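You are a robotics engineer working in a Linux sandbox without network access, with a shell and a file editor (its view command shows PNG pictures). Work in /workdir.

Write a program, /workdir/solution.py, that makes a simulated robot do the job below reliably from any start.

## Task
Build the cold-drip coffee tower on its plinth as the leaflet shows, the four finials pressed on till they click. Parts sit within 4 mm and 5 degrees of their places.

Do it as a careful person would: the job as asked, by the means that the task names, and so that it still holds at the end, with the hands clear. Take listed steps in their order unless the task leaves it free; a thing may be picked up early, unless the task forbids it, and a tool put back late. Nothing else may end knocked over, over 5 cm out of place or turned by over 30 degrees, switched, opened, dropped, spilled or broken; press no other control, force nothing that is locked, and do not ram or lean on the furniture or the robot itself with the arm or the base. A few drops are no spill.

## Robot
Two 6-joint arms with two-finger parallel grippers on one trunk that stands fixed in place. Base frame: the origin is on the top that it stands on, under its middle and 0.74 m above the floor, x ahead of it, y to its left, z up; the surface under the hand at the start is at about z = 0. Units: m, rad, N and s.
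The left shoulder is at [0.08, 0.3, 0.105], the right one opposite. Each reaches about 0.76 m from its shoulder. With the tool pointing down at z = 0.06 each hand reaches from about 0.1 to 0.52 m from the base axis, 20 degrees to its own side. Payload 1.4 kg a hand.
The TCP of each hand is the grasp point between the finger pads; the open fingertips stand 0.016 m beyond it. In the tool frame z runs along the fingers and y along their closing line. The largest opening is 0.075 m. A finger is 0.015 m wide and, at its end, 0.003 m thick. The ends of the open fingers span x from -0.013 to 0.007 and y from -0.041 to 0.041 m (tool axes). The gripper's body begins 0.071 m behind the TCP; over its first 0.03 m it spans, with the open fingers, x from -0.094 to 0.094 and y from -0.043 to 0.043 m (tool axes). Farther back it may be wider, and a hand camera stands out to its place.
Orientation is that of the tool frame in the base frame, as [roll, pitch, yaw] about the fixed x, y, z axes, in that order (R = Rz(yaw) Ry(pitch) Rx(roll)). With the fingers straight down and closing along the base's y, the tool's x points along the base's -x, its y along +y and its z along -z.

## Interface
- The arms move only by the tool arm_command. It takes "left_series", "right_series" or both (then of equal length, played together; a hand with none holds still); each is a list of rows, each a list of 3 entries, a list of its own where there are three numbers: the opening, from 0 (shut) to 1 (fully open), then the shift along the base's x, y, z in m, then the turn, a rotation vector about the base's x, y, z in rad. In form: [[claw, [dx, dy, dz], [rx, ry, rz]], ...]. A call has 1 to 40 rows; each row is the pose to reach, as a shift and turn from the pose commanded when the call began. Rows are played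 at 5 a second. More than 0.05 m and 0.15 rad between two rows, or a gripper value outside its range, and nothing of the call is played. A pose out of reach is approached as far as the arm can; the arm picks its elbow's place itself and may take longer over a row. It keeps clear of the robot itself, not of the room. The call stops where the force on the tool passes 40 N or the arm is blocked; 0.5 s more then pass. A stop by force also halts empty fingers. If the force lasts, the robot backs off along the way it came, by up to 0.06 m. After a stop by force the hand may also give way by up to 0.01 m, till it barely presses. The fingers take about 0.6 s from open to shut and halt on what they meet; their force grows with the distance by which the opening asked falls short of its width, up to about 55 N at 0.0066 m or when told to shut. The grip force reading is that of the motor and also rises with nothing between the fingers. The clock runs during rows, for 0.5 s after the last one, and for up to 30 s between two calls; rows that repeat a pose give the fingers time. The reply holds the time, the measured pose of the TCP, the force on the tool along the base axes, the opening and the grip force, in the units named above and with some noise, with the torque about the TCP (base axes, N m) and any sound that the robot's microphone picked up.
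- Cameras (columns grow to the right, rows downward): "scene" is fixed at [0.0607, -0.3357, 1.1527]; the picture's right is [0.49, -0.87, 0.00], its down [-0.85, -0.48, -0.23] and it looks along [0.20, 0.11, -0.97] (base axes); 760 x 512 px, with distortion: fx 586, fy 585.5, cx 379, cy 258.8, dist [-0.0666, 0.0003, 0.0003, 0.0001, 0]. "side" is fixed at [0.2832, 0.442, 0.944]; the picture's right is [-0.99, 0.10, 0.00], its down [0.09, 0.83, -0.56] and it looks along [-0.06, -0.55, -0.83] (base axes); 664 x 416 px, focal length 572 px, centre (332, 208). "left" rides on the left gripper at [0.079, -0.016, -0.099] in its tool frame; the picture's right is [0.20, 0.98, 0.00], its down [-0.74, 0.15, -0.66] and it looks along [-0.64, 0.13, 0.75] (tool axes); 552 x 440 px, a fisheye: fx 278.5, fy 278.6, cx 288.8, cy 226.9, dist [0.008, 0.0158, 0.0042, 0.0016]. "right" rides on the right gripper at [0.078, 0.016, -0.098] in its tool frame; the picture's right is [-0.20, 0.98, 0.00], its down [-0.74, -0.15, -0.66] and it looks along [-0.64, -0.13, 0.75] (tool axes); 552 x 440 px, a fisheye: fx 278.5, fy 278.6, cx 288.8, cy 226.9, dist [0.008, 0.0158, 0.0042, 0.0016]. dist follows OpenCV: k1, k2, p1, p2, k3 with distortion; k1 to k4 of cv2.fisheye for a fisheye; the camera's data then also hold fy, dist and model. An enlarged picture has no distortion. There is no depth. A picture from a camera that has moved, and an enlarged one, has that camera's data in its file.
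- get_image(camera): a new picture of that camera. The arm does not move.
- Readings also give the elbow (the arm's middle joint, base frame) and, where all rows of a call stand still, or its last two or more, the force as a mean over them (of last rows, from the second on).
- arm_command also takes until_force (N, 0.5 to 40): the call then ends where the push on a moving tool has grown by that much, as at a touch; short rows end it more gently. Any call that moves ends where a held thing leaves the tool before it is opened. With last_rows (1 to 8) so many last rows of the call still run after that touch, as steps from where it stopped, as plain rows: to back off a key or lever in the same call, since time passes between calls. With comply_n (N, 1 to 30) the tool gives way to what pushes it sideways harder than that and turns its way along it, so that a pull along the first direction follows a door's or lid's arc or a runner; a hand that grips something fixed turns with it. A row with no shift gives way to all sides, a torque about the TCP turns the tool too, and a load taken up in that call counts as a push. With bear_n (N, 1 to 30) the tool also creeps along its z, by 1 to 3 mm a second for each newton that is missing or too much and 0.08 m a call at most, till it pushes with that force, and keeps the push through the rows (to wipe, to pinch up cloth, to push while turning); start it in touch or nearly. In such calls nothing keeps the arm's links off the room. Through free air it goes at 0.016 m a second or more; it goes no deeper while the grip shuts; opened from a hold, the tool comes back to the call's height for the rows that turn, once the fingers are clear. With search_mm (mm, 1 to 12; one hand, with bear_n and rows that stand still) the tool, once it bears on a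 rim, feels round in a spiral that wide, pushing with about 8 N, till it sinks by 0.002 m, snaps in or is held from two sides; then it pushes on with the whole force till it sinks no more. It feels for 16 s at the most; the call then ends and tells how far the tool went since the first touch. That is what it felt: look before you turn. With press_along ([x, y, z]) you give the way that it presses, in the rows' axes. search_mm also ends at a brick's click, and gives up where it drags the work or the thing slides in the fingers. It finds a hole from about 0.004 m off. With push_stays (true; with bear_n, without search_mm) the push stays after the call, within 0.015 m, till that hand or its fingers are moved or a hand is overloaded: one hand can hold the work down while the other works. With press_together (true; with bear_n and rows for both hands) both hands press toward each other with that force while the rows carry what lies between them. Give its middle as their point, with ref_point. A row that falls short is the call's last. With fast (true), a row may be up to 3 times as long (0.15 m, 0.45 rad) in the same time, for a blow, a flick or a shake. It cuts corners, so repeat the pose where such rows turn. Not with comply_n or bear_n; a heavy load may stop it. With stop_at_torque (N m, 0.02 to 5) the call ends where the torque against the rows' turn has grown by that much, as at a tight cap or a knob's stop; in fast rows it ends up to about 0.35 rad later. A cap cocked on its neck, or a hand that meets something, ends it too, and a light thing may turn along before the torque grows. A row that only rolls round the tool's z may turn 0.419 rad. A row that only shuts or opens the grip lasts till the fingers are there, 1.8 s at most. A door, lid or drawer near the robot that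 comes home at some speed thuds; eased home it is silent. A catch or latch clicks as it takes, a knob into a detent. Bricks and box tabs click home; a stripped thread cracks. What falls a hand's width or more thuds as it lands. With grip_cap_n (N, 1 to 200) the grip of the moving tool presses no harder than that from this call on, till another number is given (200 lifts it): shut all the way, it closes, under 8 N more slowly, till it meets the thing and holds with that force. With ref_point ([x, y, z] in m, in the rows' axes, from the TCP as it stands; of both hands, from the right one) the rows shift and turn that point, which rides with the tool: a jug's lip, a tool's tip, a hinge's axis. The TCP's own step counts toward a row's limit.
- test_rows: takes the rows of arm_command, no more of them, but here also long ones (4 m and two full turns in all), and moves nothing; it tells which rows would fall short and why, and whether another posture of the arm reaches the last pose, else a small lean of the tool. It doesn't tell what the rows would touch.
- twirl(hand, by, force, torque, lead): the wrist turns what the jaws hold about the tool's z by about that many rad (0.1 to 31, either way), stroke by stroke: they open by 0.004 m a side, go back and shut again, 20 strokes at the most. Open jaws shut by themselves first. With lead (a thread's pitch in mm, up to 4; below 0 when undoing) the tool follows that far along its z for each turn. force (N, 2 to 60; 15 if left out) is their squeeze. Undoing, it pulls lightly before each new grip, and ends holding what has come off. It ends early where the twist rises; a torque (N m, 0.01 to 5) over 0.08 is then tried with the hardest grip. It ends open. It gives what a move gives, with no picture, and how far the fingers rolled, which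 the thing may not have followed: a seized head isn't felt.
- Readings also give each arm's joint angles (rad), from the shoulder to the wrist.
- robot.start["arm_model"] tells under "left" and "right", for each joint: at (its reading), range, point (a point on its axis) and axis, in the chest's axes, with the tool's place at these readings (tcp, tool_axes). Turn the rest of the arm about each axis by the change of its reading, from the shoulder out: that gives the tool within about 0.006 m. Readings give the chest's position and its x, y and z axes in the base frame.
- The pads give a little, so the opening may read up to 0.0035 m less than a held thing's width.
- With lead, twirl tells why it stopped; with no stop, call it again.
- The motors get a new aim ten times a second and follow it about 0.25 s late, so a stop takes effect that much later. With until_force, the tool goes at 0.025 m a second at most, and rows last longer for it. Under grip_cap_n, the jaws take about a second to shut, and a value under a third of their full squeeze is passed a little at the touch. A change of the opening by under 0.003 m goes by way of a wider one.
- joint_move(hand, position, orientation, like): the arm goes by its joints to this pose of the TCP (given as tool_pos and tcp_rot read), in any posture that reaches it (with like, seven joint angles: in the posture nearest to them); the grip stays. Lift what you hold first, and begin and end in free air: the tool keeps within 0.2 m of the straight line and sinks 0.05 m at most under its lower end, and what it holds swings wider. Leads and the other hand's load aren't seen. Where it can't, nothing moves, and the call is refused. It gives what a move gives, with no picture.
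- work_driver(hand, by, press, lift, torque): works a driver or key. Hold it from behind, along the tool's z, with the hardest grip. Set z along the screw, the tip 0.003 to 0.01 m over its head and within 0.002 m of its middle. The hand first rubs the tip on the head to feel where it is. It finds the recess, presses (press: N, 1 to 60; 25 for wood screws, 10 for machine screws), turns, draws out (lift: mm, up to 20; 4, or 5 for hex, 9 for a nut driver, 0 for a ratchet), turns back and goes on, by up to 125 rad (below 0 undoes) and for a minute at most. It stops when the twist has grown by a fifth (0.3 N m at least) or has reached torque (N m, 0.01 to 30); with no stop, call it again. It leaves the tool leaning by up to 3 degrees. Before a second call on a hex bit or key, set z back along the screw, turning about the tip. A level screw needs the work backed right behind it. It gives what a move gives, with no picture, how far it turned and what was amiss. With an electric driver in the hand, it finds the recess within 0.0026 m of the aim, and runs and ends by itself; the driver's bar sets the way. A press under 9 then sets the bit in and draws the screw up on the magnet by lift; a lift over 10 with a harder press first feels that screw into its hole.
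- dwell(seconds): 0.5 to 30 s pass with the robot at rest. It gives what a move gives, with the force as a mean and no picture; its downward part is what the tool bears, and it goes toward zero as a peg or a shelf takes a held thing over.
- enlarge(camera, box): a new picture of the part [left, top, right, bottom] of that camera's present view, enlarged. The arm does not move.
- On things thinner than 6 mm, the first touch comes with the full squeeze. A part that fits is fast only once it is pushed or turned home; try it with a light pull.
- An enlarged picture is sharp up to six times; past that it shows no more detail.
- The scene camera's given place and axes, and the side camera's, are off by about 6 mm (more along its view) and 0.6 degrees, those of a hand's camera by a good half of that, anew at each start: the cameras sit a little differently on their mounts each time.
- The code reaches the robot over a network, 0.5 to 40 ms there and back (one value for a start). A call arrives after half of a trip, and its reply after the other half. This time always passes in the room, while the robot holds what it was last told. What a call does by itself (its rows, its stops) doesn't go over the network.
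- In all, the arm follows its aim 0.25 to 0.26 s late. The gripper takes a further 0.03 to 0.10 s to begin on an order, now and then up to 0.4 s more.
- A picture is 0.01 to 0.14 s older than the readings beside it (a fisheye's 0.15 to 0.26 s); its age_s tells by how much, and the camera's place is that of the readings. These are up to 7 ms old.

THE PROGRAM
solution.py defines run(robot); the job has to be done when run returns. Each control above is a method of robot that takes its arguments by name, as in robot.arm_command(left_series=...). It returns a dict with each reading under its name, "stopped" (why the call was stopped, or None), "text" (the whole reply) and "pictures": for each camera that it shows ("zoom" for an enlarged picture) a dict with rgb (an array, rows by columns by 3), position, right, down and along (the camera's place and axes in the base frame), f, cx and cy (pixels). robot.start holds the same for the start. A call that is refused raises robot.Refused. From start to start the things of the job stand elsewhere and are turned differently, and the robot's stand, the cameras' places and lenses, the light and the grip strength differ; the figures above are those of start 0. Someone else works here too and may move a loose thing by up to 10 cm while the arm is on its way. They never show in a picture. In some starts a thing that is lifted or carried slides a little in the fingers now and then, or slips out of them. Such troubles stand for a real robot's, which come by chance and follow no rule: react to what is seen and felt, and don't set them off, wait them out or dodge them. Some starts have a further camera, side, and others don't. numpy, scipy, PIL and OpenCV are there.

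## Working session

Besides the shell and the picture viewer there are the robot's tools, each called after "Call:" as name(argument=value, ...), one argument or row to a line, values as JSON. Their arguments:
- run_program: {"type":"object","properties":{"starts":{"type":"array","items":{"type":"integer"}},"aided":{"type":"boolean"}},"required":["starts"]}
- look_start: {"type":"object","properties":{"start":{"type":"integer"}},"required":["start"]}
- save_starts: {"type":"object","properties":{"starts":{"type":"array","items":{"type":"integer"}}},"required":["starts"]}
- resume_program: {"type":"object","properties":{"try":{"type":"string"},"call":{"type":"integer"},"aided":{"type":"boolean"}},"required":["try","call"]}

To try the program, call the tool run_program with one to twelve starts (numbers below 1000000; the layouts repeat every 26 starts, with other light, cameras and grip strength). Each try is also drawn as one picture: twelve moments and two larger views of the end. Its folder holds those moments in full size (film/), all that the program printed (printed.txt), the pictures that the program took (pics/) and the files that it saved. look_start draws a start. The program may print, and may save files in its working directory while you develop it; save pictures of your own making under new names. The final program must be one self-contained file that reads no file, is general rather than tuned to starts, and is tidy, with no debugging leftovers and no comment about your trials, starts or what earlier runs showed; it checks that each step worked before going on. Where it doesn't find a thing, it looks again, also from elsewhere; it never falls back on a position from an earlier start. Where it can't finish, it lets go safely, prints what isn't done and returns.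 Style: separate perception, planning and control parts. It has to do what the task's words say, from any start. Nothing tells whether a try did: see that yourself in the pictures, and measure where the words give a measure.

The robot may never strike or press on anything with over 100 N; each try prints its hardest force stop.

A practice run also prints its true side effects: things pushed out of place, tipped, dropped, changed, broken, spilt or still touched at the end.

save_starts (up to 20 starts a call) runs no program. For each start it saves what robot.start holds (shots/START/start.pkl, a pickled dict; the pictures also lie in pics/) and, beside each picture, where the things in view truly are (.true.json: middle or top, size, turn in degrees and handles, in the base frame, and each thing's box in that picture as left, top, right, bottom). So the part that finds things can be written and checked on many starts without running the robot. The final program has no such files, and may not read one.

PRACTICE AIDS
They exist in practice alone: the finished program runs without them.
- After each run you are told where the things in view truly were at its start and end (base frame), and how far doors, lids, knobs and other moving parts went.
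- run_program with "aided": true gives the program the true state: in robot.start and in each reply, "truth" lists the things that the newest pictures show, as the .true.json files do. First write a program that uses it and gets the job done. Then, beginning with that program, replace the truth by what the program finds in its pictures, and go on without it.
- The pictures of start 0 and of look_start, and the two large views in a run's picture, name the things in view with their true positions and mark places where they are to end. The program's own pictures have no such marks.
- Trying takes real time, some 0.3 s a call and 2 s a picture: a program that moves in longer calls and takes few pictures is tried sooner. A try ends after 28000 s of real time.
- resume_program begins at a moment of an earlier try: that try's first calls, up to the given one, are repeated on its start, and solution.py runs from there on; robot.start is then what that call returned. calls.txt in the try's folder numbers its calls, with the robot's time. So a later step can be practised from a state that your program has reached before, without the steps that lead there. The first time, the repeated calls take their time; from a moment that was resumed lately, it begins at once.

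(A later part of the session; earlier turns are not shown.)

```bash
cd /workdir && cat src/44_world.py src/46_find.py
```

```text
# ---------------------------------------------------------------- perception: keeping track of the things

FEWEST_POINTS = 30
NO_UPSET = np.zeros((6, 6))


class World:
    """The cameras and the things, and the ways to learn about them from pictures."""
    SHAPE_ERROR = 0.0002

    def __init__(self, robot):
        self.robot, self.belief, self.bodies, self.clutter = robot, Belief(), [], []
        views = {name: View(picture) for name, picture in robot.start["pictures"].items()}
        self.hands = {hand: HandCamera(self.belief, hand, views[hand], told_pose(robot.start, hand)) for hand in SIDES}
        self.fixed = [FixedCamera(self.belief, name, views[name]) for name in ("scene", "side") if name in views]

    def of_kind(self, kind):
        return [body for body in self.bodies if body.kind is kind]

    def obstacles(self, *skipped):
        return [(body.pose, body.kind.blocks) for body in self.bodies
                if body not in skipped and not body.holder] + self.clutter

    def forget(self, *bodies):
        self.bodies = [body for body in self.bodies if body not in bodies]

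    def rest_on(self, body, support, pose, covariance):
        """Takes the body to stand at this pose, which is known relative to its support."""
        body.pose, body.holder = pose, None
        self.belief.rebase(body.index, [(support, carried(pose[:3, 3] - support.pose[:3, 3]))], covariance)

    def doubt(self, body, covariance):
        self.belief.rebase(body.index, [(body, np.eye(6))], covariance)

    def take(self, body, camera):
        body.pose, links = self.sighting(camera, body)
        body.holder, body.peg = camera, None
        self.belief.rebase(body.index, links, np.zeros((6, 6)))

    def leave(self, body):
        body.pose, links = self.placing(body)
        body.holder = None
        self.belief.rebase(body.index, links, np.zeros((6, 6)))

    def placing(self, body):
        """The body's pose in the base frame, and the links that this depends on."""
        if not body.holder:
            return body.pose, [(body, np.eye(6))]
        eye, slopes = body.holder.locate()
        pose, rot = eye @ body.pose, eye[:3, :3]
        return pose, [(body, block_diag(rot, rot)), (body.holder, carried(pose[:3, 3] - eye[:3, 3]) @ slopes)]

    def sighting(self, camera, body, view=None):
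        """The body's pose in the camera's frame, and the links that this depends on."""
        if body.holder is camera:
            return body.pose, [(body, np.eye(6))]
        (pose, links), (eye, slopes) = self.placing(body), camera.locate(view)
        back = block_diag(eye[:3, :3].T, eye[:3, :3].T)
        links = links + [(camera, -carried(pose[:3, 3] - eye[:3, 3]) @ slopes)]
        return inverse(eye) @ pose, [(member, back @ part) for member, part in links]

    def picture(self, camera):
        return View(self.robot.get_image(camera=camera.name)["pictures"][camera.name])

    def zoom(self, camera, points, margin):
        """An enlarged picture round points given in the camera's frame, or None if they are out of view."""
        lens = camera.lens
        pixels = lens.project(points)[points[:, 2] > 0.02]
        if not lens.inside(np.r_[pixels, pixels.mean(axis=0, keepdims=True)] if len(pixels) else pixels, 10).any():
            return None
        margin = margin * lens.focal[0] / np.linalg.norm(points.mean(axis=0))
        low, high = np.maximum(pixels.min(axis=0) - margin, 0), np.minimum(pixels.max(axis=0) + margin, lens.size)
        size = lens.size * np.clip(((high - low) / lens.size).max(), 1 / 6, 1)
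        if size[0] > 0.6 * lens.size[0]:
            return self.picture(camera)
        corner = np.clip((low + high - size) / 2, 0, lens.size - size)
        box = np.r_[corner, corner + size].astype(int).tolist()
        return View(self.robot.enlarge(camera=camera.name, box=box)["pictures"]["zoom"])

    def occluders(self, camera, view, kind, pose, skipped=None):
        """The solids, in the camera's frame, that may hide a thing at this pose."""
        back, middle = inverse(camera.locate(view)[0]), apply(pose, kind.height / 2 * UP)
        solids = [solid for hand in self.hands.values() if hand is not camera for solid in placed(hand.shape(), back)]
        if camera.name in SIDES:
            solids += placed(hand_shape(camera.opening), inverse(camera.mount))
        for body in self.bodies:
            other = body.pose if body.holder is camera else back @ self.placing(body)[0]
            centre = apply(other, body.kind.height / 2 * UP)
            reach = sum(np.hypot(k.radius, k.height / 2) / np.linalg.norm(c)
                        for k, c in ((kind, middle), (body.kind, centre)))
            if body is not skipped and np.linalg.norm(unit(centre) - unit(middle)) < 1.2 * reach:
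                solids += placed(body.kind.shape, other)
        return solids

    def absorb(self, fit, prior, links):
        """Takes in a fit, no further than the shapes are known: least of all in depth and for small outlines."""
        middle = fit.points.mean(axis=0)
        extent, ray = 2 * np.sqrt(np.mean(np.sum((fit.points - middle) ** 2, axis=1))), unit(middle)
        floor = block_diag(np.eye(3) + np.outer(ray, ray) * (middle @ middle) / extent ** 2, np.eye(3) * 2 / extent ** 2)
        lever = carried(fit.pose[:3, 3] - middle)
        damping = np.linalg.inv(np.eye(6) + fit.information @ lever @ floor @ lever.T * self.SHAPE_ERROR ** 2)
        pull = fit.information @ step_between(prior, fit.pose) + fit.pull
        self.belief.observe(links, damping @ fit.information, damping @ pull)

    def measure(self, camera, view, body, upset):
        """Takes in what a picture shows of a body, and tells whether it was found.

        upset is the covariance of a sudden shift that the body may have had; it is assumed if it fits clearly better.
        """
        kind, (prior, links) = body.kind, self.sighting(camera, body, view)
        axis, slopes = prior[:3, 2] * kind.round, links[0][1]
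        least = block_diag(np.eye(3) * 0.0004 ** 2, (np.eye(3) - np.outer(axis, axis)) * 0.004 ** 2)
        spread, occluders = 2 * self.belief.spread(links) + least, self.occluders(camera, view, kind, prior, body)
        fit = fit_pose(view, kind.shape, prior, spread, occluders)
        if upset.any() and fit.quality < 0.9:
            other = fit_pose(view, kind.shape, prior, spread + slopes @ upset @ slopes.T, occluders)
            if other.quality > max(fit.quality + 0.06, kind.least_fit + 0.05) and len(other.points) >= FEWEST_POINTS:
                note('  upset', camera.name, kind.name, '%.2f %.2f' % (fit.quality, other.quality), (step_between(prior, other.pose) * 1000).round(1))
                self.doubt(body, upset)
                fit = other
        note_fit(self, camera, view, body, fit, prior)
        found = fit.quality > kind.least_fit and len(fit.points) >= FEWEST_POINTS
        if found:
            self.absorb(fit, prior, links)
        return found

    def in_sight(self, camera, body):
        pose = self.sighting(camera, body)[0]
        occluders = self.occluders(camera, None, body.kind, pose, body)
        return len(outline_of(camera.lens, body.kind.shape, pose, occluders).points) >= FEWEST_POINTS

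    def look(self, camera, *bodies, upset=NO_UPSET):
        """Measures bodies in one picture and returns those that were found. The last one may have had an upset."""
        shown = [body for body in bodies if self.in_sight(camera, body)]
        if not shown:
            return []
        sightings = [self.sighting(camera, body) for body in shown]
        points = [apply(pose, corners_of(body.kind.blocks)) for body, (pose, _) in zip(shown, sightings)]
        doubt = max(np.linalg.eigvalsh(self.belief.spread(links)[:3, :3]).max() for _, links in sightings)
        margin = 0.003 + 2.5 * np.sqrt(doubt) + 1.5 * np.sqrt(upset.diagonal()[:3].max())
        view = self.zoom(camera, np.concatenate(points), margin)
        return [body for body in shown if view and self.measure(camera, view, body, upset * (body is bodies[-1]))]

    def compare(self, cameras, body, guides, upset=NO_UPSET):
        """Measures a body together with the things that it is to fit, by the first camera that shows them."""
        for camera in cameras:
            if camera.name in SIDES:
                camera.loosen(0.02)
            if self.in_sight(camera, body):
                found = self.look(camera, *guides, body, upset=upset)
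                if body in found and len(found) > 1:
                    return True
                if camera.name in SIDES and not found:
                    camera.loosen(3.0, scale=4.0)
        return False

    def measure_fingers(self, camera):
        """Finds where the camera sits on its hand from the fingertips that it sees."""
        prior, shape = inverse(camera.mount), finger_shape(FINGER_END, camera.opening)
        tips = apply(prior, [(0, y * (camera.opening / 2 + 0.006), z) for y in (-1, 1) for z in (-0.008, 0.018)])
        view = self.zoom(camera, tips, 0.01)
        slopes = -block_diag(prior[:3, :3], prior[:3, :3]) @ carried(-camera.mount[:3, 3])
        links = [(camera, slopes @ np.eye(len(camera.errors))[camera.MOUNT])]
        spread = 2 * self.belief.spread(links) + variances([0.0004] * 3, [0.002] * 3)
        fit = fit_pose(view, shape, prior, spread, placed(finger_shape(FINGER_ROOT, camera.opening), prior))
        if fit.quality > 0.7:
            self.absorb(fit, prior, links)
        return fit.quality > 0.7
# ---------------------------------------------------------------- perception: finding what is missing

class Finder:
    """Finds the kit's things in wide pictures, and maps the bare table and whatever else stands on it."""

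    def __init__(self, world):
        self.world, self.pegs, self.stale, self.lost, self.last_loss = world, ON_RACK, True, [], None
        self.bare, self.covered, self.foreign = np.zeros((3,) + TopView.GRID.shape[:2], bool)

    def missing(self):
        return {kind: count - len(self.world.of_kind(kind)) for kind, count in STOCK.items()
                if len(self.world.of_kind(kind)) < count}

    def scan(self, camera, least_quality):
        """Looks for the missing things standing, and for lost ones also where they were and on their sides."""
        world = self.world
        self.lost = [body for body in self.lost if body.kind in self.missing()]
        view = world.picture(camera)
        top, self.stale = TopView(view, camera.locate(view)[0]), False
        for kind in STOCK:
            for spot in top.spots(kind, STOCK[kind] + 5) if kind.patch and kind in self.missing() else ():
                if kind in self.missing() and not self._taken(kind, spot):
                    self._try_standing(camera, kind, spot, least_quality)
            if world.of_kind(PLINTH) and not world.of_kind(LEAFLET) and camera.name not in SIDES:
                self._add_leaflet(camera, view)
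        for body in self.lost:
            if body.kind in self.missing() and not body.holder and world.look(camera, body, upset=body.drift(0.004)):
                self._add(body)
            if body.kind in self.missing() and body.kind.toppled:
                known = top.shadow_of(self._arm_clouds(camera) + self._thing_clouds()) | self.foreign
                for spot in top.strays(body.kind, known, 5):
                    if body.kind in self.missing():
                        self._try_lying(camera, body.kind, spot, least_quality)
        if camera is world.fixed[0]:
            self._map(top, camera)

    def _taken(self, kind, pose):
        points = apply(pose, [(0, 0, 0.005), (0, 0, kind.height / 2)])
        return any(block_distances(points, [(body.pose, body.kind.blocks * [1, 1, 1, 0, 1, 1])]).min() < 0.003
                   for body in self.world.bodies if not body.holder)

    def _best_fit(self, camera, guesses, margin):
        """Looks closely at guesses (kind, shape, pose, covariance). Returns the best one's kind and fit, and the view."""
        world, fits = self.world, []
        points = np.concatenate([apply(pose, corners_of(kind.blocks)) for kind, _, pose, _ in guesses])
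        view = world.zoom(camera, apply(inverse(camera.locate()[0]), points), margin)
        for kind, shape, pose, covariance in guesses if view else ():
            back = inverse(camera.locate(view)[0])
            axes, prior = block_diag(back[:3, :3], back[:3, :3]), back @ pose
            fit = fit_pose(view, shape, prior, axes @ covariance @ axes.T, world.occluders(camera, view, kind, prior))
            if len(fit.points) > max(0.5 * len(outline_of(view, shape, prior).points), FEWEST_POINTS):
                fits.append((kind, fit, view))
        return max(fits, key=lambda found: found[1].quality, default=(None, None, None))

    def _try_standing(self, camera, kind, spot, least_quality):
        world, covariance = self.world, variances([0.006, 0.006, 0.005, 0.008, 0.008, 0.05 * (not kind.round)])
        if kind is RACK:
            shape = kind.shape + [solid for rod, peg in self.pegs for solid in placed(rod.shape, peg)]
            guesses = [(kind, shape, spot @ spin(angle), covariance) for angle in (0, np.pi)]
        else:
            guesses = [(rival, rival.shape, spot, covariance) for rival in (GLASSES if kind in GLASSES else [kind])]
        kind, fit, view = self._best_fit(camera, guesses, 0.025 if kind is RACK else 0.015)
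        if kind in self.missing() and fit.quality > least_quality + 0.08 * (kind is FINIAL):
            found = camera.locate(view)[0] @ fit.pose
            pose = frame(rot_z(yaw_of(found)), found[:3, 3] * [1, 1, 0])
            body = self._add(Body(world.belief, kind, pose, on_table(0.03, 0.1 * (not kind.round))))
            world.absorb(fit, *world.sighting(camera, body, view))
            for rod_kind, peg in self.pegs * (kind is RACK):
                rod = self._add(Body(world.belief, rod_kind, peg, np.eye(6)))
                world.rest_on(rod, body, body.pose @ peg, standing(0.0005))
                rod.peg = peg

    def _try_lying(self, camera, kind, spot, least_quality):
        world, slender, guesses = self.world, kind.height > 5 * kind.radius, []
        for angle in np.arange(0, 2 * np.pi, np.pi if slender else np.pi / 5):
            place = spot @ spin(angle)
            lever = block_diag(place[:3, :3], place[:3, :3]) @ carried(kind.lying()[:3, 3])
            covariance = variances([0.012 if slender else 0.005, 0.005, 0.005, 0, 0.03, 0.08 if slender else 0.2])
            guesses.append((kind, kind.shape, place @ kind.lying(), lever @ covariance @ lever.T))
        kind, fit, view = self._best_fit(camera, guesses, 0.012)
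        note('  lying?', camera.name, spot[:2, 3].round(3), kind and (kind.name, round(fit.quality, 2), len(fit.points)))
        if kind and fit.quality > least_quality - 0.1 * (kind in GLASSES):
            found = camera.locate(view)[0] @ fit.pose
            place = frame(rot_z(np.arctan2(found[1, 2], found[0, 2])), apply(found, kind.height / 2 * UP) * [1, 1, 0])
            covariance = variances([0.03, 0.03, 0.002, 0.02, 0.02, 0.1])
            body = self._add(Body(world.belief, kind, place @ kind.lying(), covariance))
            world.absorb(fit, *world.sighting(camera, body, view))

    def _add(self, body):
        """Adds a thing, in place of any clutter that it was taken for."""
        world, thing = self.world, [(body.pose, body.kind.blocks * [1, 1, 1, 0, 1, 1])]
        world.clutter = [lump for lump in world.clutter if block_distances(lump[0][None, :3, 3], thing) > body.kind.radius]
        world.bodies.append(body)
        return body

    def _add_leaflet(self, camera, view):
        """The leaflet leans behind the plinth, on the side away from the robot."""
        plinth, back = self.world.of_kind(PLINTH)[0].pose, inverse(camera.locate(view)[0])
        away = spin(np.copysign(np.pi / 2, plinth[:2, 1] @ plinth[:2, 3]))
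        axes = block_diag(back[:3, :3], back[:3, :3])
        pose = back @ plinth @ away @ frame(rot_y(LEAFLET_LEAN), (0.26, 0, 0))
        for slide, twist in ((0.04, 0.1), (0.01, 0.02)):
            spread = axes @ variances([slide, slide, 0.004, 0.005, 0.005, twist]) @ axes.T
            fit = fit_pose(view, LEAFLET.shape, pose, spread)
            pose = fit.pose
        if fit.quality > 0.6:
            self.world.bodies.append(Body(self.world.belief, LEAFLET, inverse(back) @ pose, on_table(0.005, 0.01)))

    def lose(self, body):
        """Forgets a thing that is not where it was, and with the rack all that stood on it."""
        rods = [rod for rod in self.world.bodies if rod.peg is not None and body.kind is RACK]
        if body.kind is RACK:
            self.pegs = [(rod.kind, rod.peg) for rod in rods]
        else:
            self.lost.append(body)
        self.last_loss = self.world.placing(body)[0][:3, 3] * [1, 1, 0]
        self.world.forget(body, *rods)
        self.stale = True

    def take_stock(self, camera):
        """Loses the things whose places on the table a new picture shows to be empty."""
        world = self.world
        top = TopView(world.picture(camera), camera.locate()[0])
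        for body in [body for body in world.bodies if body.kind.patch and not body.seated and not body.holder]:
            if not lies(body.pose) and top.lacks(body.kind, body.pose) and world.in_sight(camera, body):
                if not world.look(camera, body, upset=body.drift(0.01)):
                    note('  vanished', body.kind.name)
                    self.lose(body)

    def _thing_clouds(self):
        things = STAND + [(self.world.placing(body)[0], body.kind.blocks) for body in self.world.bodies]
        return [apply(pose, corners_of([block])) for pose, blocks in things for block in blocks]

    def _arm_clouds(self, camera):
        """Rings round the arms' balls, as this camera sees them."""
        eye, clouds = camera.locate()[0], []
        for hand in self.world.hands.values():
            for centre, radius in zip(*robot_balls(hand.frames(hand.joints), hand_balls(hand.name, hand.opening))):
                if (distance := np.linalg.norm(centre - eye[:3, 3])) > radius + 0.02:
                    clouds.append(centre + circle(8) @ eye[:3, :3].T * (radius + 0.003 + 0.02 * distance))
        return clouds

    def _map(self, top, camera):
        """Notes where the table is bare, and where something covers it that is neither the robot nor a known thing."""
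        bare = cv2.blur(top.likeness(0.0)["table"], (2, 2)) > 0.5
        clear_view = top.seen & ~top.shadow_of(self._arm_clouds(camera))
        self.bare = bare | self.bare & ~clear_view
        self.covered = (self.covered | clear_view) & ~self.bare & ~top.shadow_of(self._thing_clouds())
        other, wide = self.covered.astype(np.uint8), cv2.getStructuringElement(cv2.MORPH_ELLIPSE, (45, 45))
        beyond = cv2.dilate(cv2.morphologyEx(other | ~top.seen, cv2.MORPH_OPEN, wide), np.ones((9, 9)))
        depth = cv2.distanceTransform(other, cv2.DIST_L2, 5) * top.CELL * (beyond == 0)
        depth *= np.min([np.linalg.norm(top.GRID - shoulder(hand)[:2], axis=2) for hand in SIDES], axis=0) < 0.7
        clutter = self.world.clutter = []
        while depth.max() > 0.008 and len(clutter) < 60:
            cell = np.unravel_index(depth.argmax(), depth.shape)
            radius = depth[cell]
            clutter.append((shift(*top.GRID[cell], 0), np.array([drum(radius + 0.004, 0, 0.02 + 2 * radius)])))
            depth[np.linalg.norm(top.GRID - top.GRID[cell], axis=2) < 1.2 * radius + 0.006] = 0
```

```bash
cd /workdir && cat src/50_plan.py src/55_steps.py
```

```text
# ---------------------------------------------------------------- planning: free space, grasps and paths

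TRUNK = [(np.eye(4), np.array([drum(75, 0, 80), drum(35, 0, 900)]) / 1000)]
BASES = {hand: (shift(*shoulder(hand)[:2], 0), np.array([(14, 84, 24, 0, 0, 60), drum(52, 60, 135)]) / 1000)
         for hand in SIDES}
STAND = TRUNK + list(BASES.values())
GUARD_BALLS = np.array([(x, y, z, 28) for x, z in ((-75, -66), (-11, -55)) for y in (-35, 35)]) / 1000
PARKED_ARM = np.array([drum(55, 50, 200), (70, 0, 55, 0, 200, 270), (130, 0, 60, 0, 270, 580)]) / 1000
TILTS = np.radians([-90, -65, -30, -20, -10, 0, 8, 16, 24, 30, 36, 42, 48, 56, 65, 75, 82, 90, 105, 120])
HOVER = 0.012


def folded(swing):
    """A posture, high above the kit, in which an arm swings freely and its camera looks ahead."""
    return np.array([swing, -0.7, 1.6, 1.47, 0, 0])


class Space:
    """What one arm must keep clear of: the table, itself, barred postures and things (pairs of a pose and blocks).

    Where postures are readings, true_frames gives the links' frames for them.
    """

    def __init__(self, hand, things, barred, true_frames=None):
        self.hand, self.things, self.barred = hand, list(things) + TRUNK, np.reshape(barred, (-1, 6))
        self.true_frames = true_frames

    def gaps(self, joints, on_tool):
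        """For each posture, the gap to the things (less an allowance that grows up the arm) and to the arm itself."""
        frames = link_frames(self.hand, joints)
        true = self.true_frames(joints) if self.true_frames else frames
        centres, radii = robot_balls(true, on_tool)
        far = np.linalg.norm(centres - apply_each(true[:, 6], (0, 0, 0.014))[:, None], axis=2)
        above_table = np.where(far < 0.045, centres[..., 2] + 0.01, centres[..., 2])
        outer = np.minimum(block_distances(centres, self.things), above_table) - radii - np.minimum(0.05 * far, 0.008)
        guarded = np.r_[on_tool, GUARD_BALLS]
        centres = robot_balls(frames, guarded)[0][:, :len(guarded)]
        upper_arm = (centres - frames[:, 1, None, :3, 3]) @ frames[:, 1, :3, :3]
        upper_arm[..., 2] -= np.clip(upper_arm[..., 2], 0, LINKS[2, 2])
        own = np.minimum(np.linalg.norm(upper_arm, axis=2) - 0.04, block_distances(centres, [BASES[self.hand]]))
        return outer.min(axis=1), (own - guarded[:, 3]).min(axis=1)

    def clearance(self, joints, on_tool):
        return np.minimum(*self.gaps(joints, on_tool))

    def bars(self, joints):
        return np.any(np.abs(joints[:, None] - self.barred).max(axis=2) < 0.15, axis=1)


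def load_balls(kind, in_tool):
    """Balls that roughly fill a held part, in the tool's frame."""
    balls = []
    for half_x, half_y, corner, _, bottom, top in kind.blocks:
        radius = min(corner, max((top - bottom) / 2, 0.004), 0.012)
        spots = corner * circle(10) * (1 - radius / corner) if corner > radius else np.zeros((1, 3))
        if half_x:
            spots = np.array(list(itertools.product(np.linspace(-1, 1, 9) * (half_x + corner - radius),
                                                    np.linspace(-1, 1, 3) * (half_y + corner - radius), [0])))
        levels = np.linspace(bottom + radius, max(top - radius, bottom + radius), int((top - bottom) / 0.016) + 1)
        balls += [np.r_[apply(in_tool, spot + level * UP), radius] for spot in spots for level in levels]
    return np.array(balls)


@dataclass
class Grasp:
    """The tool's pose in a part's frame, the part's width between the pads, and the opening to come and go with."""
    pose: np.ndarray
    width: float
    opening: float
    merit: float


def grasps_of(kind):
    """Each way to hold a part, at each tilt of the hand about the line that the fingers close on."""
    holds = [(np.eye(4), kind.grip[1], 0.018, 1.0)]
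    if kind is SHELF:
        for side in (-1, 1):
            off_middle, by_hole_and_side = shift(0.03 * side, 0, 0), shift(-0.002, 0.0213 * side, 0)
            by_hole_and_end = frame(rot_z(np.pi / 2), (0.0395 * side, -0.002, 0))
            holds += [(off_middle, kind.grip[1], 0.018, 0.7), (by_hole_and_end, 0.053, 0.012, 0.6),
                      (by_hole_and_side, 0.0153, 0.011, 0.55)]
    for (place, width, spare, merit), tilt in itertools.product(holds, TILTS):
        height = kind.grip[0] + 0.006 * np.cos(tilt) + max(0.007 * np.sin(tilt), -0.005 * np.sin(tilt))
        past_axis = 0.006 if abs(tilt) < 1.0 else min(0.006, width / 2 - 0.001)
        pose = place @ frame(rot_y(np.pi - tilt), height * UP) @ shift(0, 0, past_axis - 0.016)
        yield Grasp(pose, width, min(width + spare, WIDEST), merit / (1 + 0.4 * abs(tilt - 0.15)))
    for tilt, roll in itertools.product((-0.3, -0.15), (-0.23, 0.23)) if kind is FINIAL else ():
        pose = frame(rot_y(np.pi - tilt) @ rot_x(roll), 0.0155 * UP) @ shift(0, 0, -0.011)
        yield Grasp(pose, kind.grip[1], kind.grip[1] + 0.012, 0.5)


def likenesses(kind):
    """The turns about its own axis that leave a part looking the same."""
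    count = 36 if kind.round else 2
    return np.array([spin(2 * np.pi * k / count) for k in range(count)])


def hover_height(kind, pose):
    """How far the hand rises from its grasp till the fingertips are clear of the part."""
    return HOVER + (kind.radius + 0.008 if lies(pose) else kind.height - kind.grip[0])


def best_stance(space, kind, pose, grasp, rise):
    """Of the like poses of a part, the one at which the grasp is easiest, with a score that is positive if it works."""
    poses = pose @ likenesses(kind)
    lifts = np.array([shift(0, 0, z) for z in np.linspace(0, max(rise, hover_height(kind, pose)), 4)])
    joints = joints_for(space.hand, lifts[:, None] @ poses @ grasp.pose)
    margin = np.minimum(joint_margin(joints), np.nan_to_num(joints[..., 2]) - 0.4).min(axis=0)
    tips = apply(grasp.pose, [(x, y * grasp.opening / 2, 0.016) for x in (-0.005, 0.007) for y in (-1, 1)])
    scrapes = (poses[:, 2, :3] @ tips.T + poses[:, 2, 3:]).min(axis=1) < -0.003
    score = np.minimum(margin / 0.2, 1) * ~(scrapes | space.bars(joints[0]) | space.bars(joints[-1]))
    usable = np.flatnonzero(score > 0)
    if len(usable):
        gaps = space.gaps(joints[:, usable].reshape(-1, 6), hand_balls(space.hand, grasp.opening))
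        outer, own = (gap.reshape(4, -1).min(axis=0) for gap in gaps)
        twist = np.abs(joints[0, usable, 4]) + 0.5 * np.abs(joints[0, usable, 5])
        stretch = np.maximum(1.2 - joints[0, usable, 2], 0)
        score[usable] = np.min([score[usable], (outer + 0.002) / 0.014, (own + 0.012) / 0.042], axis=0)
        score[usable] /= 1 + 0.15 * twist + 0.4 * stretch
    return score.max(), poses[score.argmax()]


@dataclass
class Hold:
    """A hand, its grasp, the like pose of the part that the grasp refers to, and how far the hand rises from there."""
    score: float
    space: Space
    grasp: Grasp
    pose: np.ndarray
    rise: float


def holds_at(kind, pose, rise, options):
    """Those of the options, pairs of a space and a grasp, that work on a part at this pose."""
    stances = [(best_stance(space, kind, pose, grasp, rise), space, grasp) for space, grasp in options]
    return [Hold(score, space, grasp, like, rise) for (score, like), space, grasp in stances if score > 0.15]


@dataclass
class Transfer:
    """One grasp where it takes a part and where it leaves it: at its seat, or else on the table to be taken anew."""
    score: float
    source: Hold
    target: Hold
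    direct: bool = True


def best_transfer(kind, holds, pose, rise=2 * HOVER):
    """The transfer by that one of some holds which does best at a second pose too, or None."""
    best = None
    for hold in sorted(holds, key=lambda h: -h.score * h.grasp.merit):
        if not best or 1.2 * hold.score * hold.grasp.merit > best.score:
            for other in holds_at(kind, pose, rise, [(hold.space, hold.grasp)]):
                low, high = sorted((hold.score, other.score))
                best = better(best, Transfer(low * (1 + 0.2 * high) * hold.grasp.merit, hold, other))
    return best


def better(a, b):
    return b if b and (not a or b.score > a.score) else a


def plan_transfer(spaces, kind, source, target, rise, spots):
    """The best way to take a part to a target, directly or by way of one of some spots, or None."""
    options = list(itertools.product(spaces, grasps_of(kind)))
    firsts = holds_at(kind, source, 2 * HOVER, options)
    best = best_transfer(kind, firsts, target, rise)
    lasts = holds_at(kind, target, rise, options) if firsts and spots else []
    for spot in spots:
        onward = best_transfer(kind, lasts, spot)
        if onward and (not best or 0.4 * onward.score > best.score) and (there := best_transfer(kind, firsts, spot)):
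            best = better(best, replace(there, score=0.4 * min(there.score, onward.score), direct=False))
    return best


def plan_clearing(spaces, later, kind, source, spots):
    """The best way to take a part to a spot where it can still be held in the later spaces, or None."""
    firsts, best = holds_at(kind, source, 2 * HOVER, itertools.product(spaces, grasps_of(kind))), None
    for spot in spots:
        there = best_transfer(kind, firsts, spot)
        if there and (not best or there.score > best.score):
            holds = holds_at(kind, spot, 2 * HOVER, itertools.product(later, grasps_of(kind)))
            ease = sum(min(hold.score, 1) for hold in holds) / (len(later) * len(TILTS))
            best = better(best, replace(there, score=there.score * ease, direct=False))
    return best


def postures_between(hand, a, b, pace):
    """Postures on the straight line from a to b (without a), at most pace apart at the tool."""
    poses = tool_pose(hand, np.linspace(a, b, 6))
    steps = np.array([step_between(*pair) for pair in itertools.pairwise(poses)])
    length = 5 * max(np.linalg.norm(steps[:, :3], axis=1).max(), np.linalg.norm(steps[:, 3:], axis=1).max() / 3)
    return np.linspace(a, b, int(max(length, np.abs(b - a).max() / 4) / pace) + 2)[1:]


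def way_stations(hand, joints):
    """Postures higher up than a given one, from just above it to the folded arm."""
    pose = tool_pose(hand, joints)
    inward = unit((shoulder(hand) - pose[:3, 3]) * [1, 1, 0])
    lifts = np.array([frame(pos=rise * (UP + back * inward))
                      for rise in (0.03, 0.06, 0.1, 0.15, 0.21, 0.28) for back in (-0.4, 0, 0.4, 1.0, 2.5)])
    above = joints_for(hand, lifts @ pose)
    above = above[np.all(np.isfinite(above), axis=1) & (np.abs(above[:, 0] - joints[0]) < 0.5)]
    high = [folded(joints[0]) + [0, lean, bend, 0, *wrist]
            for lean, bend in ((0, 0), (0.25, -0.5), (0, 0.35)) for wrist in (joints[4:], (0, 0))]
    return np.clip(np.r_[above, high], LOWER + 0.06, UPPER - 0.06)


def plan_path(space, start, goal, on_tool, allowed):
    """Corner postures of a short path that keeps high and clear of everything and is allowed, or None."""
    ends = space.true_frames(np.array([start, goal]))[:, 6, :3, 3]
    end_gaps = space.clearance(np.array([start, goal]), on_tool)

    def penalty(postures):
        points = space.true_frames(postures)[:, None, 6, :3, 3]
        wanted = np.minimum(end_gaps, 0.008) - 0.003 + 0.12 * np.linalg.norm(points - ends, axis=2)
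        lack = np.minimum(wanted.min(axis=1), 0.025) - space.clearance(postures, on_tool)
        heights = ends[:, 2] + 0.6 * np.linalg.norm((points - ends)[..., :2], axis=2)
        low = np.minimum(heights.min(axis=1), 0.15) - points[:, 0, 2]
        return np.where(lack < 0.008, 150 * np.maximum(lack, 0) + 3 * np.maximum(low, 0), np.inf)

    stations = np.r_[way_stations(space.hand, start), way_stations(space.hand, goal)]
    nodes = np.r_[[start, goal], stations[np.isfinite(penalty(stations))]]
    points = tool_pose(space.hand, nodes)[:, :3, 3]
    costs = 0.05 + np.linalg.norm(points - points[:, None], axis=2) + 0.12 * np.abs(nodes - nodes[:, None]).max(axis=2)
    checked, refusals = set(), 0
    for _ in range(800):
        before, route = dijkstra(costs, indices=0, return_predecessors=True)[1], [1]
        while route[0] > 0:
            route.insert(0, before[route[0]])
        if route[0] < 0 or refusals > 12:
            return None
        legs = list(itertools.pairwise(route))
        if checked.issuperset(legs):
            if allowed(nodes[route[1:]]):
                return nodes[route[1:]]
            refusals += 1
            for leg in legs:
                costs[leg] += 0.5
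        for a, b in set(legs) - checked:
            costs[a, b] += penalty(postures_between(space.hand, nodes[a], nodes[b], 0.012)).max()
            checked.add((a, b))
    return None
# ---------------------------------------------------------------- planning: the leaflet's steps

@dataclass(eq=False)
class Step:
    """A part and its seat, which lies at (mm) from the mean of its supports.

    The part meets its fit depth mm before it is home, and is clear of the tower rise mm above home. guides are the
    earlier steps whose parts the cameras go by; play is the miss (mm) that is good enough to try the fit.
    """
    kind: Kind
    supports: list
    at: tuple
    depth: float
    rise: float
    play: float
    guides: list
    body: Body = None

    def __post_init__(self):
        self.at, self.depth, self.rise, self.play = (np.divide(x, 1000) for x in (self.at, self.depth, self.rise, self.play))

    def seat(self):
        """The upright pose at which the part is home, by the latest estimates."""
        spots = np.array([apply(support.body.pose, self.at) for support in self.supports])
        (xx, xy), (yx, yy) = np.array(PINS).T @ spots[:, :2] if len(spots) > 1 else np.eye(2)
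        return frame(rot_z(np.arctan2(xy - yx, xx + yy)), spots.mean(axis=0))


TOWER = np.array([(58, 21, 8, 0, 20, 226), drum(29, 186, 286)]) / 1000


def leaflet_steps():
    plinth = Step(PLINTH, [], (0, 0, 0), 0, 0, 0, [])
    carafe = Step(CARAFE, [plinth], (0, 0, 20), 6, 11, 1.0, [plinth])
    legs = [Step(LEG, [plinth], (x, y, 20), 11, 11, 0.7, [plinth]) for x, y in PINS]
    lower = Step(SHELF, legs, (0, 0, 84), 21, 21, 0.7, [plinth, *legs])
    cylinder = Step(CYLINDER, [lower], (0, 0, -6), 16, 27, 0.6, [lower])
    drip = Step(FILTER, [cylinder], (0, 0, 20), 46, 46, 1.0, [lower, cylinder])
    posts = [Step(POST, [leg], (0, 0, 94), 11, 11, 0.7, [lower, leg]) for leg in legs]
    upper = Step(SHELF, posts, (0, 0, 78), 20, 20, 0.7, [lower, *posts])
    finials = [Step(FINIAL, [post], (0, 0, 88), 10, 10, 0.6, [upper, post]) for post in posts]
    flask = Step(FLASK, [upper], (0, 0, -6), 16, 24, 0.6, [upper])
    needle = Step(NEEDLE, [flask], (0, 0, 6), 13.5, 67, 0.7, [upper, flask])
    lid = Step(LID, [needle], (0, 0, 60), 34, 34, 0.7, [flask, needle])
    return [plinth, carafe, *legs, lower, cylinder, drip, *posts, upper, *finials, flask, needle, lid]


def free_spots(kind, lying, bare, things):
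    """Standing or lying poses on the bare table, with room for a part and the fingers round it."""
    extent, stride = (np.hypot(kind.radius, kind.height / 2), 22) if lying else (kind.radius, 15)
    room = cv2.distanceTransform(bare.astype(np.uint8), cv2.DIST_L2, 5)[::stride, ::stride] * TopView.CELL
    points = TopView.GRID[::stride, ::stride][room > extent + 0.015]
    points = np.c_[points, np.full(len(points), 0.01)]
    reach = np.linalg.norm(points[:, None, :2] - [shoulder(hand)[:2] for hand in SIDES], axis=2).min(axis=1)
    gaps = block_distances(points, things + STAND) - extent
    points = points[(points[:, 0] > 0.08) & (reach > 0.17) & (reach < 0.45) & (gaps > 0.03)]
    rest, yaws = (kind.lying(), 8) if lying else (np.eye(4), 1 if kind.round else 4)
    return [frame(rot_z(k * np.pi / 4), point * [1, 1, 0]) @ rest for point in points for k in range(yaws)]


def vantage_points(space, point, count):
    """Postures, far apart and well clear of everything, from which the hand's camera sees a point."""
    poses = np.array([frame(rot_z(yaw) @ rot_y(np.pi - tilt), point) @ shift(0.02, 0, -distance)
                      for yaw in np.arange(0, 2 * np.pi, np.pi / 8) for tilt in (0.1, 0.35, 0.6, 0.85)
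                      for distance in (0.13, 0.17, 0.22)])
    joints = joints_for(space.hand, poses)
    joints = joints[(joint_margin(joints) > 0.1) & (joints[:, 2] > 0.6) & (np.abs(joints[:, 5]) < 1.5)]
    if len(joints):
        joints = joints[space.clearance(joints, hand_balls(space.hand, WIDEST)) > 0.027]
    chosen = list(joints[np.argsort(np.abs(joints[:, 4:]).sum(axis=1))[:1]])
    while 0 < len(chosen) < min(count, len(joints)):
        chosen.append(joints[np.linalg.norm((joints[:, None] - chosen) * [2, 2, 2, 1, 1, 0.5], axis=2).min(axis=1).argmax()])
    return chosen[:1] + sorted(chosen[1:], key=lambda posture: posture[5])
```

```bash
cd /workdir && cat src/60_arm.py
```

```text
# ---------------------------------------------------------------- control: moving one arm

class Mishap(Exception):
    """Something went wrong that a fresh look and another try may put right."""


def within_row_limits(start, poses):
    """The poses, with more put in wherever one lies too far from the last for a row."""
    rows = []
    for a, b in itertools.pairwise([start, *poses]):
        step = step_between(a, b)
        count = int(max(np.linalg.norm(step[:3]) / 0.048, np.linalg.norm(step[3:]) / 0.145)) + 1
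        rows += [moved(a, step * (k + 1) / count) for k in range(count)]
    return np.array(rows)


class Arm:
    """Drives one arm through postures, aiming ahead of each soft joint by as much as friction and load hold it back."""
    STIFFNESS = np.array([80.0, 80, 80, 10, 10, 10])
    FRICTION = np.array([0.004, 0.005, 0.004, 0.009, 0.009, 0.008])
    FRICTION_BY_LOAD = np.array([0, 0.0012, 0.0013, 0.004, 0, 0])
    SCATTER = np.array([0.002, 0.003, 0.003, 0.003, 0.0025, 0.003])

    def __init__(self, robot, camera):
        self.robot, self.camera, self.hand = robot, camera, camera.name
        self.reply, self.aim, self.aim_known = robot.start, told_pose(robot.start, self.hand), False
        self.other = None
        self.opening, self.weight, self.clicked = WIDEST, 0.0, False

    @property
    def joints(self):
        return self.camera.joints

    @property
    def width(self):
        return self.reply[self.hand + "_grip_width"]

    def friction(self, posture):
        return self.FRICTION + self.FRICTION_BY_LOAD * np.abs(gravity_torques(link_frames(self.hand, posture)))

    def slopes(self, point):
        """The step of a point, given in the tool's frame, for a unit turn of each joint."""
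        frames = link_frames(self.hand, self.joints)
        return joint_slopes(frames, apply(frames[6], point))

    def _series(self, poses, opening):
        """Rows for these poses, whose turns run on smoothly past half a turn."""
        steps = np.array([step_between(self.aim, pose) for pose in poses])
        for before, step in itertools.pairwise(steps):
            other_way = step[3:] - 2 * np.pi * unit(step[3:])
            step[3:] = min(step[3:], other_way, key=lambda option: np.linalg.norm(option - before[3:]))
        return {self.hand + "_series": [[float(opening / WIDEST), s[:3].tolist(), s[3:].tolist()] for s in steps]}

    def _take_in(self, reply, aim):
        """Keeps a reply's readings, and raises a mishap if the call did not get to its aim."""
        self.reply, self.aim = reply, aim
        self.clicked |= any(sound in str(reply.get("heard")) for sound in ("snap", "click"))
        self.camera.track(joints_for(self.hand, told_pose(reply, self.hand)), self.width)
        if reply.get("heard"): note('  heard', reply['heard'])
        if reply["stopped"] or any("out of reach" in key for key in reply):
            for arm in (self, self.other):
                arm.aim, arm.aim_known = told_pose(reply, arm.hand), False
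            raise Mishap(reply["stopped"] or "the arm fell short of its aim")

    def command(self, postures, **options):
        """Plays aims for the joints, one to a row."""
        frames = link_frames(self.hand, postures[-1])
        aims = postures + self.weight * joint_slopes(frames, frames[6, :3, 3])[2] / self.STIFFNESS
        poses = within_row_limits(self.aim, tool_pose(self.hand, np.clip(aims, LOWER + 0.005, UPPER - 0.005)))
        while len(poses):
            turns = np.cumsum([np.linalg.norm(step_between(*pair)[3:]) for pair in itertools.pairwise(poses[:40])])
            rows, poses = np.split(poses, [1 + np.count_nonzero(turns < 2.4)])
            try:
                reply = self.robot.arm_command(**self._series(rows, self.opening), **options)
            except self.robot.Refused as refusal:
                raise Mishap(str(refusal)) from refusal
            self._take_in(reply, rows[-1])

    def restate_aim(self):
        """In free air, gives the arm its present pose as an absolute aim, for later rows to count from."""
        pose = tool_pose(self.hand, self.joints)
        try:
            reply = self.robot.joint_move(hand=self.hand, position=pose[:3, 3].tolist(),
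                                          orientation=Rotation.from_matrix(pose[:3, :3]).as_euler("xyz").tolist(),
                                          like=list(self.reply[self.hand + "_joint angles"]))
        except self.robot.Refused:
            return
        self._take_in(reply, pose)
        self.aim_known = True

    def can_follow(self, corners, opening=None):
        """Whether the robot's own checks let the arm pass through these postures."""
        if not np.all(np.isfinite(corners)) or joint_margin(np.array(corners)).min() < 0:
            return False
        lines = [np.linspace(a, b, min(int(np.abs(b - a).max() / 0.15), 9) + 2)[1:]
                 for a, b in itertools.pairwise([self.joints, *corners])]
        poses = tool_pose(self.hand, np.concatenate(lines)[-40:])
        try:
            reply = self.robot.test_rows(**self._series(poses, self.opening if opening is None else opening))
        except self.robot.Refused:
            return True
        if "fall short" in reply["text"]: note('  test', reply["text"][:200])
        return "fall short" not in reply["text"]

    def follow(self, corners, pace):
        """Goes through the corner postures on straight lines, by about pace a row."""
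        aims, last = [], self.joints
        for corner in corners:
            if np.abs(corner - last).max() > 1e-6:
                line = postures_between(self.hand, last, corner, pace)
                ahead = self.friction(corner) * np.clip((corner - last) / 0.004, -1, 1)
                eased = [(2 * last + line[0]) / 3, *line[:-1], (2 * corner + np.r_[[last], line][-2]) / 3, corner]
                aims += [posture + ahead for posture in eased]
                last = corner
        if aims:
            self.command(np.array(aims + aims[-1:]))

    def glide(self, pose, pace=0.006):
        """Takes the tool on a straight line to a true pose."""
        start = self.camera.tool()
        step = step_between(start, pose)
        count = int(max(np.linalg.norm(step[:3]), np.linalg.norm(step[3:]) / 4) / pace) + 2
        line = np.array([self.camera.readings_for(moved(start, step * (k + 1) / count)) for k in range(count)])
        if not np.all(np.isfinite(line)):
            raise Mishap("a pose is out of reach")
        speeds = np.diff(np.r_[[self.joints], line], axis=0) * count
        aims = line + self.friction(line[-1]) * np.clip(speeds / 0.004, -1, 1)
        self.command(np.r_[aims, aims[-1:]])

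    def trim(self, step, point, weights, bias):
        """A small step of a point on the hand, by those joints whose scatter spoils it least.

        bias is added to the joints' aims. Returns the bias for a further step, or None if no joint can help.
        """
        slopes, options = weights @ self.slopes(point), []
        for used in itertools.product((0, 1), repeat=6):
            part = slopes * used
            change = np.linalg.solve(part.T @ part + 1e-4 * np.eye(6), part.T @ (weights @ step))
            options.append((np.sum((weights @ step - part @ change) ** 2) + np.sum((part * self.SCATTER) ** 2)
                            + 1e-4 * change @ change + 1e-9 * sum(used), change))
        change = min(options, key=lambda option: option[0])[1]
        if not change.any():
            return None
        lift = self.slopes(point)[2]
        way = np.where((np.abs(change) < 0.008) & (np.abs(lift) > 0.1), -np.sign(lift), np.sign(change)) * (change != 0)
        goal, friction = self.joints + change, self.friction(self.joints)
        start = goal - way * np.maximum(change * way, 0.014)
        back = start - way * friction * (np.abs(start - self.joints) > 1e-6)
        ramp = np.linspace(start, goal, 4)[[1, 2, 3, 3, 3]] + 1.1 * way * friction
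        self.command(np.r_[[back, back], ramp, [goal]] + bias)
        short = goal - self.joints
        return np.clip(bias + short - np.clip(short, -0.004, 0.004), -0.02, 0.02)

    def sinking_rates(self, point):
        """Joint rates that lower a point on the hand, by as few joints as keep its way near plumb."""
        slopes = self.slopes(point)[:3]
        for used in ([1], [2], [1, 2]):
            rates = np.zeros(6)
            rates[used] = np.linalg.lstsq(slopes[:, used], -UP, rcond=None)[0]
            way = slopes @ rates
            if np.hypot(*way[:2]) < -0.3 * way[2]:
                break
        return rates / -way[2]

    def advance(self, change, rows):
        """Turns some joints by a little, while friction keeps the others where they are."""
        line = np.linspace(self.joints, self.joints + change, rows + 1) + self.friction(self.joints) * np.sign(change)
        self.command(np.r_[line[1:], line[-1:]])

    def push(self, posture, point, force, before=0.0):
        """Bears down through a point on the hand that is held up, without leaving the posture."""
        give = -self.slopes(point)[2] / self.STIFFNESS
        self.command(posture + np.outer(np.linspace(before, force, 7)[[1, 2, 3, 4, 5, 6, 6]], give))

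    def relax(self):
        """Takes the push out of the joints."""
        self.command(np.array([self.joints] * 2))

    def set_opening(self, opening, rows, **options):
        self.opening = float(np.clip(opening, 0, WIDEST))
        self.command(np.array([self.joints] * rows), **options)
```

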